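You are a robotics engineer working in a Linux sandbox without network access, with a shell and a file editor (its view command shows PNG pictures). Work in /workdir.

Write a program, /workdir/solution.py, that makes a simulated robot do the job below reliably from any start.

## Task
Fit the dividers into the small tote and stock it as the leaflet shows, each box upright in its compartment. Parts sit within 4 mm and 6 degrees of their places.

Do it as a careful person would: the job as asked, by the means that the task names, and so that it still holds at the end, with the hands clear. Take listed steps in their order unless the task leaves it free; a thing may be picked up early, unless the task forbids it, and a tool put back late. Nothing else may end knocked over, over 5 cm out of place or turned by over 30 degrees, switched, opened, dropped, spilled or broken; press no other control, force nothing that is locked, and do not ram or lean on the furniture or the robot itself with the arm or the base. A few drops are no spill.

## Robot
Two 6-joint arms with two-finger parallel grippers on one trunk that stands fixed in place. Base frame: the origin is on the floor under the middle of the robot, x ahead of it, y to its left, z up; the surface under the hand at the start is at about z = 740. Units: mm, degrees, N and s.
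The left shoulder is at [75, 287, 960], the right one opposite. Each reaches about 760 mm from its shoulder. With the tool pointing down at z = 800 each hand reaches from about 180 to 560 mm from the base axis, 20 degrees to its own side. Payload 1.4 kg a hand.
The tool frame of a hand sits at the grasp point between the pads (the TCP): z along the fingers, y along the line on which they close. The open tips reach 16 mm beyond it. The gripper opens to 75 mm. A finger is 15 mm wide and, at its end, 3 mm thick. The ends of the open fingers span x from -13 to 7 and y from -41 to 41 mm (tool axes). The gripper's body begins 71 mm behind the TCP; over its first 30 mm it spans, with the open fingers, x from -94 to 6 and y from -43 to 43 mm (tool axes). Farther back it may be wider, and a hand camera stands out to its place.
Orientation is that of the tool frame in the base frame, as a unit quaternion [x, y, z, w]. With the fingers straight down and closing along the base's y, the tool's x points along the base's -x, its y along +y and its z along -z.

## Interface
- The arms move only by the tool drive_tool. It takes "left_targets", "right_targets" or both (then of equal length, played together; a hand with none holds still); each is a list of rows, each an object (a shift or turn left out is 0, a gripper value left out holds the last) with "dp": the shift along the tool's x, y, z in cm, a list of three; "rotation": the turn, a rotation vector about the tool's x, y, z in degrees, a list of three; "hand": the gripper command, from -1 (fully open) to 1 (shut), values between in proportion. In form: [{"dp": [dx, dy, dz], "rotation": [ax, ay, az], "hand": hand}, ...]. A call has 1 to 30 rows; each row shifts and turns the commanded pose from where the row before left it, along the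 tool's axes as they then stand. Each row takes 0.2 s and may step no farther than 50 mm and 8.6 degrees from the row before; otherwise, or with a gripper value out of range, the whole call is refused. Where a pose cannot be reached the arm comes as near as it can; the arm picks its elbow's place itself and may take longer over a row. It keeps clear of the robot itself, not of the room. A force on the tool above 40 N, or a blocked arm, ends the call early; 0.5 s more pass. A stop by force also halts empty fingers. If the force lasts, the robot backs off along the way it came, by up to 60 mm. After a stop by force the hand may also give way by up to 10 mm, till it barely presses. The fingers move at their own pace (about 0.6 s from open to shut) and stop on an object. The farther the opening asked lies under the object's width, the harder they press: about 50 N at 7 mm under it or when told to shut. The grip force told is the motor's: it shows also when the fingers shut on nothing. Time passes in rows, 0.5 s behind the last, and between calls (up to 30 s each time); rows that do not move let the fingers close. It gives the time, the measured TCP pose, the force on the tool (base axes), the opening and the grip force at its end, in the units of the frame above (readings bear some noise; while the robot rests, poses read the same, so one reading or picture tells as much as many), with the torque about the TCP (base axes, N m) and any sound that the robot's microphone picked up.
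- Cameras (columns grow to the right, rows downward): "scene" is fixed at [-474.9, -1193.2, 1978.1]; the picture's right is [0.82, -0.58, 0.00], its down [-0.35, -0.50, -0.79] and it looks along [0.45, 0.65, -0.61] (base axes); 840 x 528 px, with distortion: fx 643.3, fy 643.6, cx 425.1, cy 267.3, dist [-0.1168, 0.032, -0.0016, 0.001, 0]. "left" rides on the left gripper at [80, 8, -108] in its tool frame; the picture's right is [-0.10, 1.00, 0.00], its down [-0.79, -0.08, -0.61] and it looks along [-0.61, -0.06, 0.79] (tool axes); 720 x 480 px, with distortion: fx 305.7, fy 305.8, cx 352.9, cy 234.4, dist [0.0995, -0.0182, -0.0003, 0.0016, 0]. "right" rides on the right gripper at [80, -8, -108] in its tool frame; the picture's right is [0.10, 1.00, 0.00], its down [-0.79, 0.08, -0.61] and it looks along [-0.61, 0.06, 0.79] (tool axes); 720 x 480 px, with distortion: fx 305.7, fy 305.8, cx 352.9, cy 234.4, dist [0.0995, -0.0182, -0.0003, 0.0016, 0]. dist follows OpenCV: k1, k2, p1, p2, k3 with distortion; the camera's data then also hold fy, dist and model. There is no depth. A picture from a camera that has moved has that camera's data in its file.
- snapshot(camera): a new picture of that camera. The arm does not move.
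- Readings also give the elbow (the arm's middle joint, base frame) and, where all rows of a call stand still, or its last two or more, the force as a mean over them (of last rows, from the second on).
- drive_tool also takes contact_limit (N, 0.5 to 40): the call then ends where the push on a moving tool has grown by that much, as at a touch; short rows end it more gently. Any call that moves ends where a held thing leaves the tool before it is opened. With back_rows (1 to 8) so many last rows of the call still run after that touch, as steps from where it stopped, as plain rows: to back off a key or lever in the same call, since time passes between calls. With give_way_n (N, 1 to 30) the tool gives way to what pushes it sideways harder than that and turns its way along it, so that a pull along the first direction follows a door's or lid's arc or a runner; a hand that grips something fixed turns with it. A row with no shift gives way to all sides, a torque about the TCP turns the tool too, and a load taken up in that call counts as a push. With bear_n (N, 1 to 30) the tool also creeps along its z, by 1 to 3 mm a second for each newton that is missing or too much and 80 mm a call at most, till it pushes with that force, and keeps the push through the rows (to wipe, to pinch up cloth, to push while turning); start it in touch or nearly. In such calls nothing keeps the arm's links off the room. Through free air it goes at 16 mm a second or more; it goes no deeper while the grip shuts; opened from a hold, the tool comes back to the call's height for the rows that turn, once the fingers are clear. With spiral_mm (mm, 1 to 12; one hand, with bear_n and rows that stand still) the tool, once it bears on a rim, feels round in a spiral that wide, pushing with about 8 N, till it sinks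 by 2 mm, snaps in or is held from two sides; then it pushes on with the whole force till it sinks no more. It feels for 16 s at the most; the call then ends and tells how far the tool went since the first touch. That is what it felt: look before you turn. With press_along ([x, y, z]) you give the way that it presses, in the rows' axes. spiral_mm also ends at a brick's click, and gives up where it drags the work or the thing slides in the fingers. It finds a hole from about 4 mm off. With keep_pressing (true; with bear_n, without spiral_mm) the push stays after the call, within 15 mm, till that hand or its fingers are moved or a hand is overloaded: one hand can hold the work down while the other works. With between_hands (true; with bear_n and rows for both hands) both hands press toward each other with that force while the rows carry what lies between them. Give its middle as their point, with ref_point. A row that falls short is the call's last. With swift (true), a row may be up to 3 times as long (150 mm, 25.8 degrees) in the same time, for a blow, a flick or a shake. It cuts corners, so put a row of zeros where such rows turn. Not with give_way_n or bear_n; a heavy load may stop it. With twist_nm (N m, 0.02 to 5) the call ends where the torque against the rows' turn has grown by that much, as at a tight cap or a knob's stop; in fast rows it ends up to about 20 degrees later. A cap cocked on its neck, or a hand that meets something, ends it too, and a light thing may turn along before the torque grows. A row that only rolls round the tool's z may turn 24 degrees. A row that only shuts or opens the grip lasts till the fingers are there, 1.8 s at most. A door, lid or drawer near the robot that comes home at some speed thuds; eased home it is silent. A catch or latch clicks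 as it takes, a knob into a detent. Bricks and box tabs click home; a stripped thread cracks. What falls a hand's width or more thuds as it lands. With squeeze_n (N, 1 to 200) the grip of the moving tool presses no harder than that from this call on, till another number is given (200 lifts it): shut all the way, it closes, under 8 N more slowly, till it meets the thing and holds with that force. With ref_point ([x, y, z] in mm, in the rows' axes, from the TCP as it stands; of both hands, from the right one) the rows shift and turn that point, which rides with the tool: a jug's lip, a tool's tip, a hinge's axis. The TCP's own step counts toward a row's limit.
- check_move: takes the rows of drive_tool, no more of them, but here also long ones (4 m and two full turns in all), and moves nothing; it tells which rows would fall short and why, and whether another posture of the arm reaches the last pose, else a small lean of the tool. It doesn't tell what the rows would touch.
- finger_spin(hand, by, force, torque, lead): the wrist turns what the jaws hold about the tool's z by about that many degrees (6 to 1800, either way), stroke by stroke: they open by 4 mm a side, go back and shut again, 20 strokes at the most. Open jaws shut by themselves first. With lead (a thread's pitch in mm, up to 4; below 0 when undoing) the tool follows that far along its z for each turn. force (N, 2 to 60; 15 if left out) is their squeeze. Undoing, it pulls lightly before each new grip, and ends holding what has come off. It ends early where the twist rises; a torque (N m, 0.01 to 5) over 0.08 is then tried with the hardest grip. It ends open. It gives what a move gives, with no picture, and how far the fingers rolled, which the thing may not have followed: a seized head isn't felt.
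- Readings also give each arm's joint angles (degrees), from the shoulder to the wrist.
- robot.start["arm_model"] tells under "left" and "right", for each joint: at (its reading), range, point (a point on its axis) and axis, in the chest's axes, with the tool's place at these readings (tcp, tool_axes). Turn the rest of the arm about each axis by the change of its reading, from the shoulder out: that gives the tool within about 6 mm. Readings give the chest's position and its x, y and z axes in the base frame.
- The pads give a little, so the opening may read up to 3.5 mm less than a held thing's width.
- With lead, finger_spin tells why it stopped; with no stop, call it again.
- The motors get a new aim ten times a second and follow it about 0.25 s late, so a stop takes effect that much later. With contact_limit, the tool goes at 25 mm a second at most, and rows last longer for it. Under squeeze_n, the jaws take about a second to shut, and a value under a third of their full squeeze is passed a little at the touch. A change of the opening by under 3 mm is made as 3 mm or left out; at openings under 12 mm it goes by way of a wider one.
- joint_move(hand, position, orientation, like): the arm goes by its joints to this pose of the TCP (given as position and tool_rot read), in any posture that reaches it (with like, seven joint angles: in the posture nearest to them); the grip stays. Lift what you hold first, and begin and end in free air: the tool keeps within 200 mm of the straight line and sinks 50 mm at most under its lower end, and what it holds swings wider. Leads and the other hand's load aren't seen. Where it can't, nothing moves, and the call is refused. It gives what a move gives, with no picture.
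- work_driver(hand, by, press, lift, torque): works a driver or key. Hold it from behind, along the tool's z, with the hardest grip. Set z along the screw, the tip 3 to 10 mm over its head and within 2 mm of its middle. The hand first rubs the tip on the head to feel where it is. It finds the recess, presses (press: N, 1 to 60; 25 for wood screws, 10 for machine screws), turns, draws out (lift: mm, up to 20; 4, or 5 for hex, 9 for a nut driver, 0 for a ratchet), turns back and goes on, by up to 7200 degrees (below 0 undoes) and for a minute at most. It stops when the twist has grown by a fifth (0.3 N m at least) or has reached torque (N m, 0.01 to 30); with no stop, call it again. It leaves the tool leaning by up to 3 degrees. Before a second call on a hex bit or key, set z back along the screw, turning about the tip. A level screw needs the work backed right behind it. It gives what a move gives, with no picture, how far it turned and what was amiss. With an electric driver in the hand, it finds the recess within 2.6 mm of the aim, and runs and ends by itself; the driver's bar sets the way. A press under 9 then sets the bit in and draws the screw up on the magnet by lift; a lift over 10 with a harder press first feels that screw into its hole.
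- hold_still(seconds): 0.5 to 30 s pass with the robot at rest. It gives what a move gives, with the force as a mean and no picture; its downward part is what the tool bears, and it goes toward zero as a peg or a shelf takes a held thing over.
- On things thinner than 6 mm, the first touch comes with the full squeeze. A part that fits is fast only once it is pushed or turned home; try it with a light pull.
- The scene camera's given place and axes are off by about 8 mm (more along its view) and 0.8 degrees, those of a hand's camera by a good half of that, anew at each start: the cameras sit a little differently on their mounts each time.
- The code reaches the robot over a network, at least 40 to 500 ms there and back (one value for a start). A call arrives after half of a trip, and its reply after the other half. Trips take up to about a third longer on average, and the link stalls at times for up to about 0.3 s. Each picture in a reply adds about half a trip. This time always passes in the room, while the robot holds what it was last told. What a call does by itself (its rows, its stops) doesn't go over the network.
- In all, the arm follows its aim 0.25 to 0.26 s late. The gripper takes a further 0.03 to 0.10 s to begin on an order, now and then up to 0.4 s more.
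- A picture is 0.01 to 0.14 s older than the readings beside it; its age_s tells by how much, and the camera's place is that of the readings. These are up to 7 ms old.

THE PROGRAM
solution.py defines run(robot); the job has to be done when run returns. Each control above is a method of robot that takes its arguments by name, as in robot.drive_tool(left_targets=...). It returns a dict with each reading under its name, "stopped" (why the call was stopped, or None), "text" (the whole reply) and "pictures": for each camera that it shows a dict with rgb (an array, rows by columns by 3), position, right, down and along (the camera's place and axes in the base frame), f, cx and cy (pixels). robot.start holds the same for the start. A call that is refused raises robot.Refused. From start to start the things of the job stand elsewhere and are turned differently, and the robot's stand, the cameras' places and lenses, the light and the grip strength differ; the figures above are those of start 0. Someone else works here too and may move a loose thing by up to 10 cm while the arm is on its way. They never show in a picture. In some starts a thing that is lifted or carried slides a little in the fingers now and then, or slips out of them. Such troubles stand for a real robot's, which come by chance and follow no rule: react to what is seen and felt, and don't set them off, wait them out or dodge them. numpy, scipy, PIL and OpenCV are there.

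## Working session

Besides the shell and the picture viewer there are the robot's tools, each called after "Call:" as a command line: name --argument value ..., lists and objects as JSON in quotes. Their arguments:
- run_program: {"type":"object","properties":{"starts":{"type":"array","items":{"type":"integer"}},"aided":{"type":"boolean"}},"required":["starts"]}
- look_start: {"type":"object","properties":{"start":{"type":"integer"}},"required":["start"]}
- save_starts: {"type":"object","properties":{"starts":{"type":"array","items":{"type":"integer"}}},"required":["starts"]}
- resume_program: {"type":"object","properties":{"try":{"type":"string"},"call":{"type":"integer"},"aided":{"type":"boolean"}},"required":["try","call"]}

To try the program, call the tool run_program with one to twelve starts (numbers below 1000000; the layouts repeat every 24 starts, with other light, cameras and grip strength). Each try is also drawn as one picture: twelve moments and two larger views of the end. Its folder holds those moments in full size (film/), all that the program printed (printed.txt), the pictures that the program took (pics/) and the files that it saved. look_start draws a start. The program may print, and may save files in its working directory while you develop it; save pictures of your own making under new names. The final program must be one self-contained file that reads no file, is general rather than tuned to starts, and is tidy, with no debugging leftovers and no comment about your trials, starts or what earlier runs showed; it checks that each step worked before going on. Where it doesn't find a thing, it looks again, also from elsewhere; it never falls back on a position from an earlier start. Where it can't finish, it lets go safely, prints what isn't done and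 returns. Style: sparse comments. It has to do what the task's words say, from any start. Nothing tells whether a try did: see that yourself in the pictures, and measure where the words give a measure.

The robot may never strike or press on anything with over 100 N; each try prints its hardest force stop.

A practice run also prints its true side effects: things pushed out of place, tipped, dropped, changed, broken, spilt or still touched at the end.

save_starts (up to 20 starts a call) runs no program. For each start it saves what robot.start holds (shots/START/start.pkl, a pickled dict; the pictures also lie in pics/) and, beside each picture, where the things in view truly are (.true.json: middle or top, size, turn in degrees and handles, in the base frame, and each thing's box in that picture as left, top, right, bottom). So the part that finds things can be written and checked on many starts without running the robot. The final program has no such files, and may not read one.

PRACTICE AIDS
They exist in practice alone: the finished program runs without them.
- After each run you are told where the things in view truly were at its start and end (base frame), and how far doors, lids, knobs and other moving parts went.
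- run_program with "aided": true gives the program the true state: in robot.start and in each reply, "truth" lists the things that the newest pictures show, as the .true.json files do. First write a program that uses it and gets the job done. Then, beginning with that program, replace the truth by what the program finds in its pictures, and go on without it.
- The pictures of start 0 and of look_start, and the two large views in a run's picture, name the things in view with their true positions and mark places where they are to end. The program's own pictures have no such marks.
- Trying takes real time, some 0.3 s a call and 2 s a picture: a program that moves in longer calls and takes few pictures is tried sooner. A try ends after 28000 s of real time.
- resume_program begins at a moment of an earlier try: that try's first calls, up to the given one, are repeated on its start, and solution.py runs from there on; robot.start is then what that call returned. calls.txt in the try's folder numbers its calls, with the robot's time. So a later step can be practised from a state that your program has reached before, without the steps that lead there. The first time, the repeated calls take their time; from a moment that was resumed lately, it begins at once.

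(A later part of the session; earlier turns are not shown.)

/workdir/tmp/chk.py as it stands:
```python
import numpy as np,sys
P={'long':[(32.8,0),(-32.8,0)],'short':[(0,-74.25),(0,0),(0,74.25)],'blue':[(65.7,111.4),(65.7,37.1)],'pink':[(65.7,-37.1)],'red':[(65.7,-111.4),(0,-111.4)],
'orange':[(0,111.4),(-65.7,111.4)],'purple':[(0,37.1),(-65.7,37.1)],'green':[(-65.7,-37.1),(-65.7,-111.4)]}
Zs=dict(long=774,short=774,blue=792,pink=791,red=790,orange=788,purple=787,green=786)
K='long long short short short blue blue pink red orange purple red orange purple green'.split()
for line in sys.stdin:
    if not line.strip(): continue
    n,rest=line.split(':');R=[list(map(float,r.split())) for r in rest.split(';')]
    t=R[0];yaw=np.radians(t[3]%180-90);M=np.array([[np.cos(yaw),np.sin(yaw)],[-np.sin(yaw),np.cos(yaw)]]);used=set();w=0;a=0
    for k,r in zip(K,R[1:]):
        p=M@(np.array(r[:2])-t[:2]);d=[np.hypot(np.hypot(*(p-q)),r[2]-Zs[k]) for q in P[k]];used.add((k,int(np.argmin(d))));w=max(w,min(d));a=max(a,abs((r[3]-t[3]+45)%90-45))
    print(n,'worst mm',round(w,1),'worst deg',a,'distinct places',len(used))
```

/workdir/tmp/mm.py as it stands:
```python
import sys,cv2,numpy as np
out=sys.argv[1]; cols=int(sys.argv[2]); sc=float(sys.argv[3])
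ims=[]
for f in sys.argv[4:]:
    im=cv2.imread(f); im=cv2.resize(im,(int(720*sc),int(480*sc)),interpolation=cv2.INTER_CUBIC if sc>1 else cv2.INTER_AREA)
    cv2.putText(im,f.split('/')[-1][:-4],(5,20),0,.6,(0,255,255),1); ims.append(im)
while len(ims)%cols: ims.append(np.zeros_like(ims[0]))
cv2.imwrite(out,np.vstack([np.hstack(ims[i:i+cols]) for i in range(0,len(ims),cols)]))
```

```bash
cd /workdir; python tmp/chk.py <<'E'
294: 504 -72 775 -92;472 -72 774 -92;538 -74 774 88;504 -73 774 178;502 -147 774 178;508 1 774 178;571 -36 792 88;572 37 792 178;567 -112 791 -2;565 -186 790 -92;441 42 788 178;504 -35 787 178;499 -184 790 -2;508 40 788 -2;440 -33 787 178;435 -180 786 88
295: 447 -132 775 -92;415 -130 774 88;480 -132 774 -92;447 -131 774 178;450 -57 774 178;444 -205 774 178;514 -97 792 87;517 -23 792 -92;510 -171 791 -2;508 -246 790 88;452 -20 788 -2;448 -95 787 -3;440 -242 790 178;385 -17 788 -92;383 -91 787 178;376 -241 786 178
296: 576 43 775 -78;608 50 774 -78;544 36 774 -78;576 43 774 -168;591 -30 774 -168;560 115 774 -168;633 93 792 -78;618 166 792 -168;648 20 791 -78;663 -52 790 -78;489 138 788 102;506 66 787 102;599 -65 790 -168;553 151 788 -168;569 80 787 -79;518 -8 786 -168
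297: 497 -121 775 -89;530 -121 774 91;465 -122 774 91;497 -121 774 1;496 -47 774 1;498 -195 774 -179;560 -82 792 -179;561 -7 792 -89;564 -157 791 91;498 -233 790 91;429 -10 788 1;496 -83 787 91;563 -230 790 91;494 -9 788 1;429 -84 787 -89;433 -232 786 1
298: 462 46 775 -95;430 50 774 -96;495 43 774 84;455 -28 774 174;462 46 774 175;470 121 774 174;532 78 792 85;538 151 792 84;523 3 791 -5;516 -71 790 175;472 155 788 174;400 89 787 174;452 -64 790 -6;408 162 788 84;466 82 787 175;387 -59 786 175
299: 515 -87 775 -81;548 -82 774 -81;483 -93 774 99;527 -161 774 -171;515 -87 774 9;504 -15 774 -171;573 -39 792 10;562 33 792 100;586 -114 791 -81;597 -186 790 99;496 22 788 9;444 -61 787 9;532 -197 790 -171;431 11 788 -81;510 -51 787 99;455 -135 786 9
300: 538 -99 775 -82;571 -96 774 -83;506 -104 774 98;548 -173 774 -172;529 -26 774 7;538 -100 774 8;599 -54 792 -173;588 20 792 -83;608 -126 791 -83;617 -201 790 7;522 12 788 97;468 -71 787 -172;551 -210 790 -173;457 3 788 8;533 -63 787 -83;486 -217 786 98
301: 552 -46 775 -90;585 -46 774 -90;519 -46 774 -90;552 29 774 -180;552 -121 774 -180;552 -46 774 -180;616 -8 792 -180;618 64 792 -90;618 -83 791 0;617 -157 790 -180;551 65 788 0;552 -8 787 90;552 -157 790 0;485 65 788 90;487 -10 787 90;486 -157 786 90
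E
python - <<'E'
import glob
print(' '.join(f for r in sorted(glob.glob('runs/045*')) for f in sorted(glob.glob(r+'/pics/*.png'),key=lambda f:int(f.split('/')[-1].split('_')[0]))[-1:]),file=open('tmp/last.txt','w'))
E
python tmp/mm.py tmp/m.png 3 0.9 $(cat tmp/last.txt); md5sum solution.py runs/044_start286/solution.py runs/045_start301/solution.py; cat runs/04[45]*/printed.txt | sort | uniq -c
```

```text
294 worst mm 1.9 worst deg 0 distinct places 15
295 worst mm 3.4 worst deg 1.0 distinct places 15
296 worst mm 2.0 worst deg 1.0 distinct places 15
297 worst mm 2.2 worst deg 0 distinct places 15
298 worst mm 2.0 worst deg 1.0 distinct places 15
299 worst mm 2.4 worst deg 1.0 distinct places 15
300 worst mm 2.8 worst deg 1.0 distinct places 15
301 worst mm 1.9 worst deg 0 distinct places 15
705c7672a06f930a0b2f6cb03510a053  solution.py
705c7672a06f930a0b2f6cb03510a053  runs/044_start286/solution.py
705c7672a06f930a0b2f6cb03510a053  runs/045_start301/solution.py
     16 The tote is divided and stocked.
      2 out of the left arm's reach
      1 right arm: stopped in row 5 (right hand): the held thing left the tool; the commanded pose is now the measured one
      2 right arm: stopped in row 8 (right hand): the held thing left the tool; the commanded pose is now the measured one
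      1 the blue box is not seen at its place
      2 the blue box is not where it was
      1 the orange box is not seen at its place
      2 the red box is not seen at its place
      1 the short divider is not seen at its place
```

View /workdir/tmp/m.png

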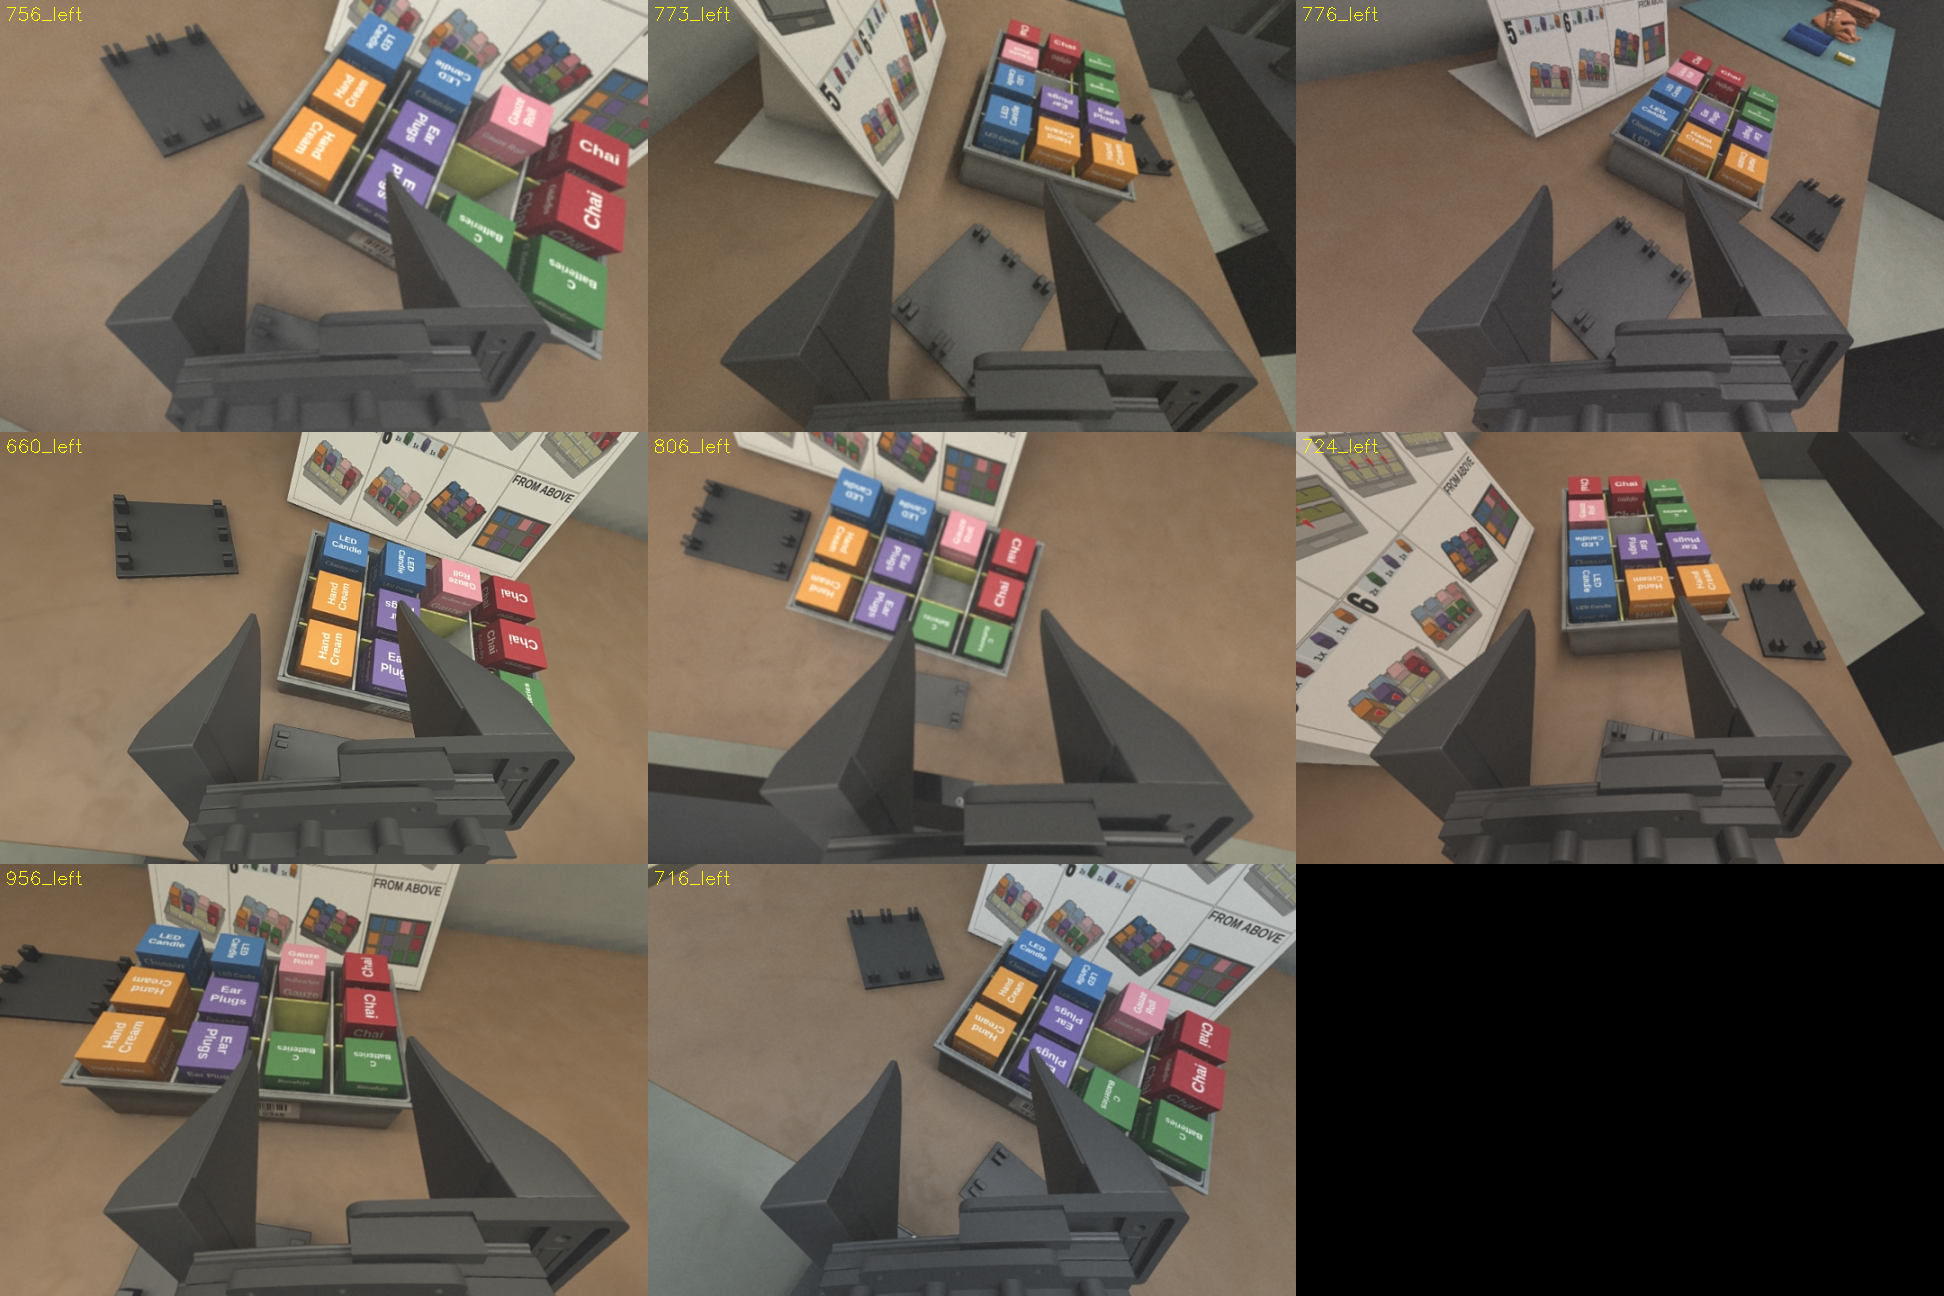

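```bash
cd /workdir; for s in 044_start292 045_start294 045_start295; do grep -n -i "left the tool\|stopped" runs/$s/calls.txt | head -3; done; ls runs/045_start297/pics/*.png | sort -t/ -k4 -n | tail -3; cat runs/045_start297/pics/660_left.json | head -30 | tr -d '\n ' | cut -c1-400; echo; python tmp/mm.py tmp/m.png 2 1 $(ls runs/045_start297/pics/*.png | sort -t/ -k4 -n | tail -3 | head -2) $(ls runs/045_start297/film/11*)
```

```text
runs/045_start297/pics/655_right.png
runs/045_start297/pics/657_right.png
runs/045_start297/pics/660_left.png
{"position":[319.0,46.1,1075.4],"right":[0.2023,-0.9402,0.2739],"down":[-0.883,-0.296,-0.3641],"along":[0.4234,-0.1682,-0.8901],"f":305.7,"cx":352.9,"cy":234.4,"fy":305.8,"dist":[0.0995,-0.0182,-0.0003,0.0016,0],"model":"radial","age_s":0.117}
```

View /workdir/tmp/m.png

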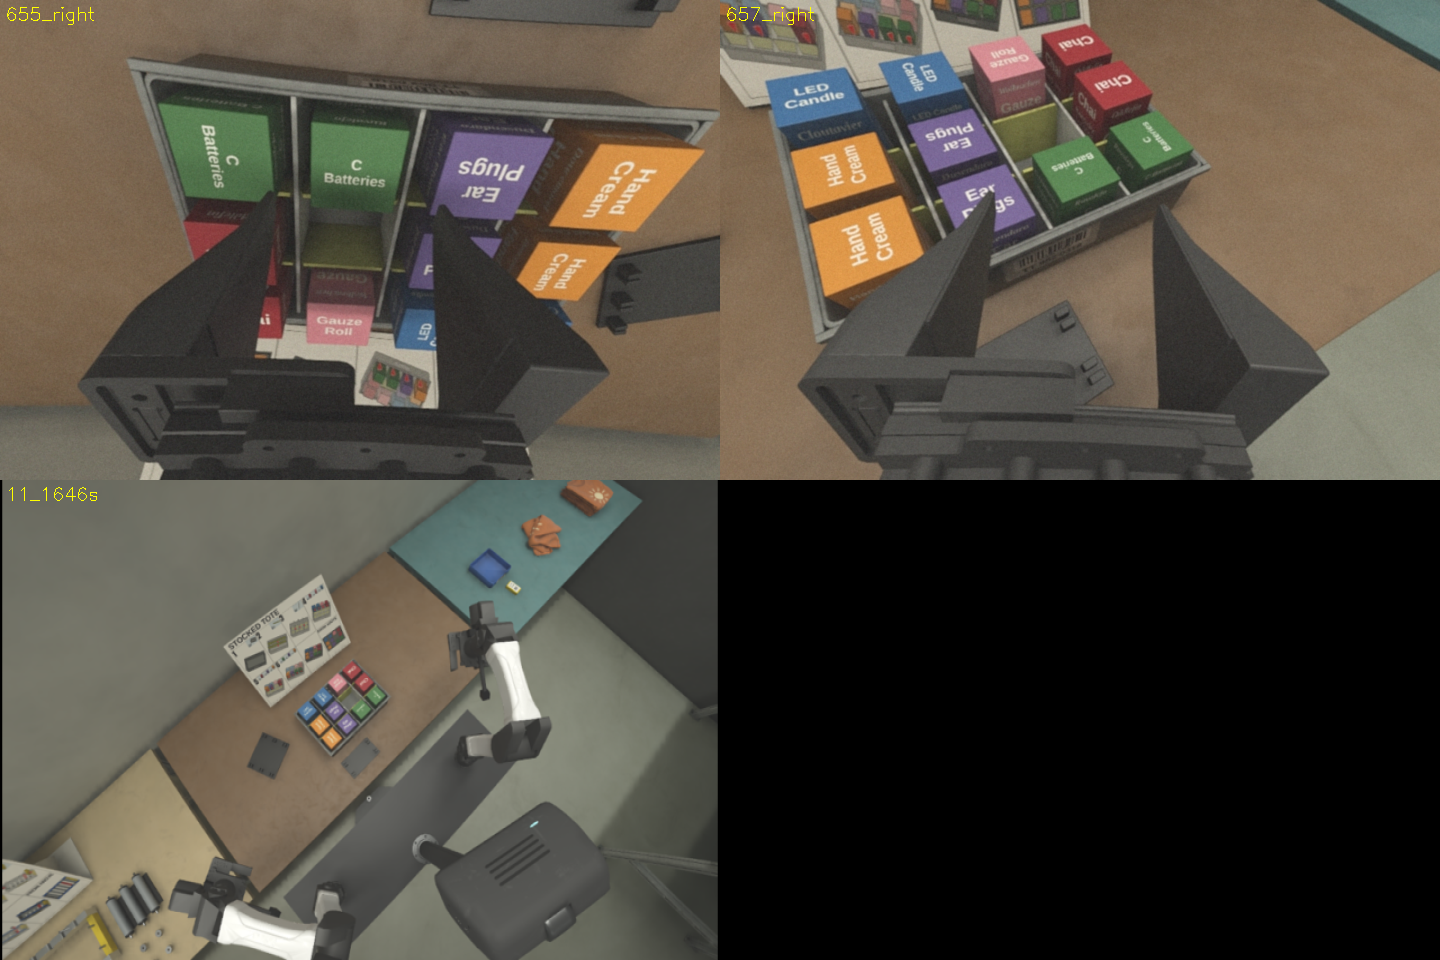

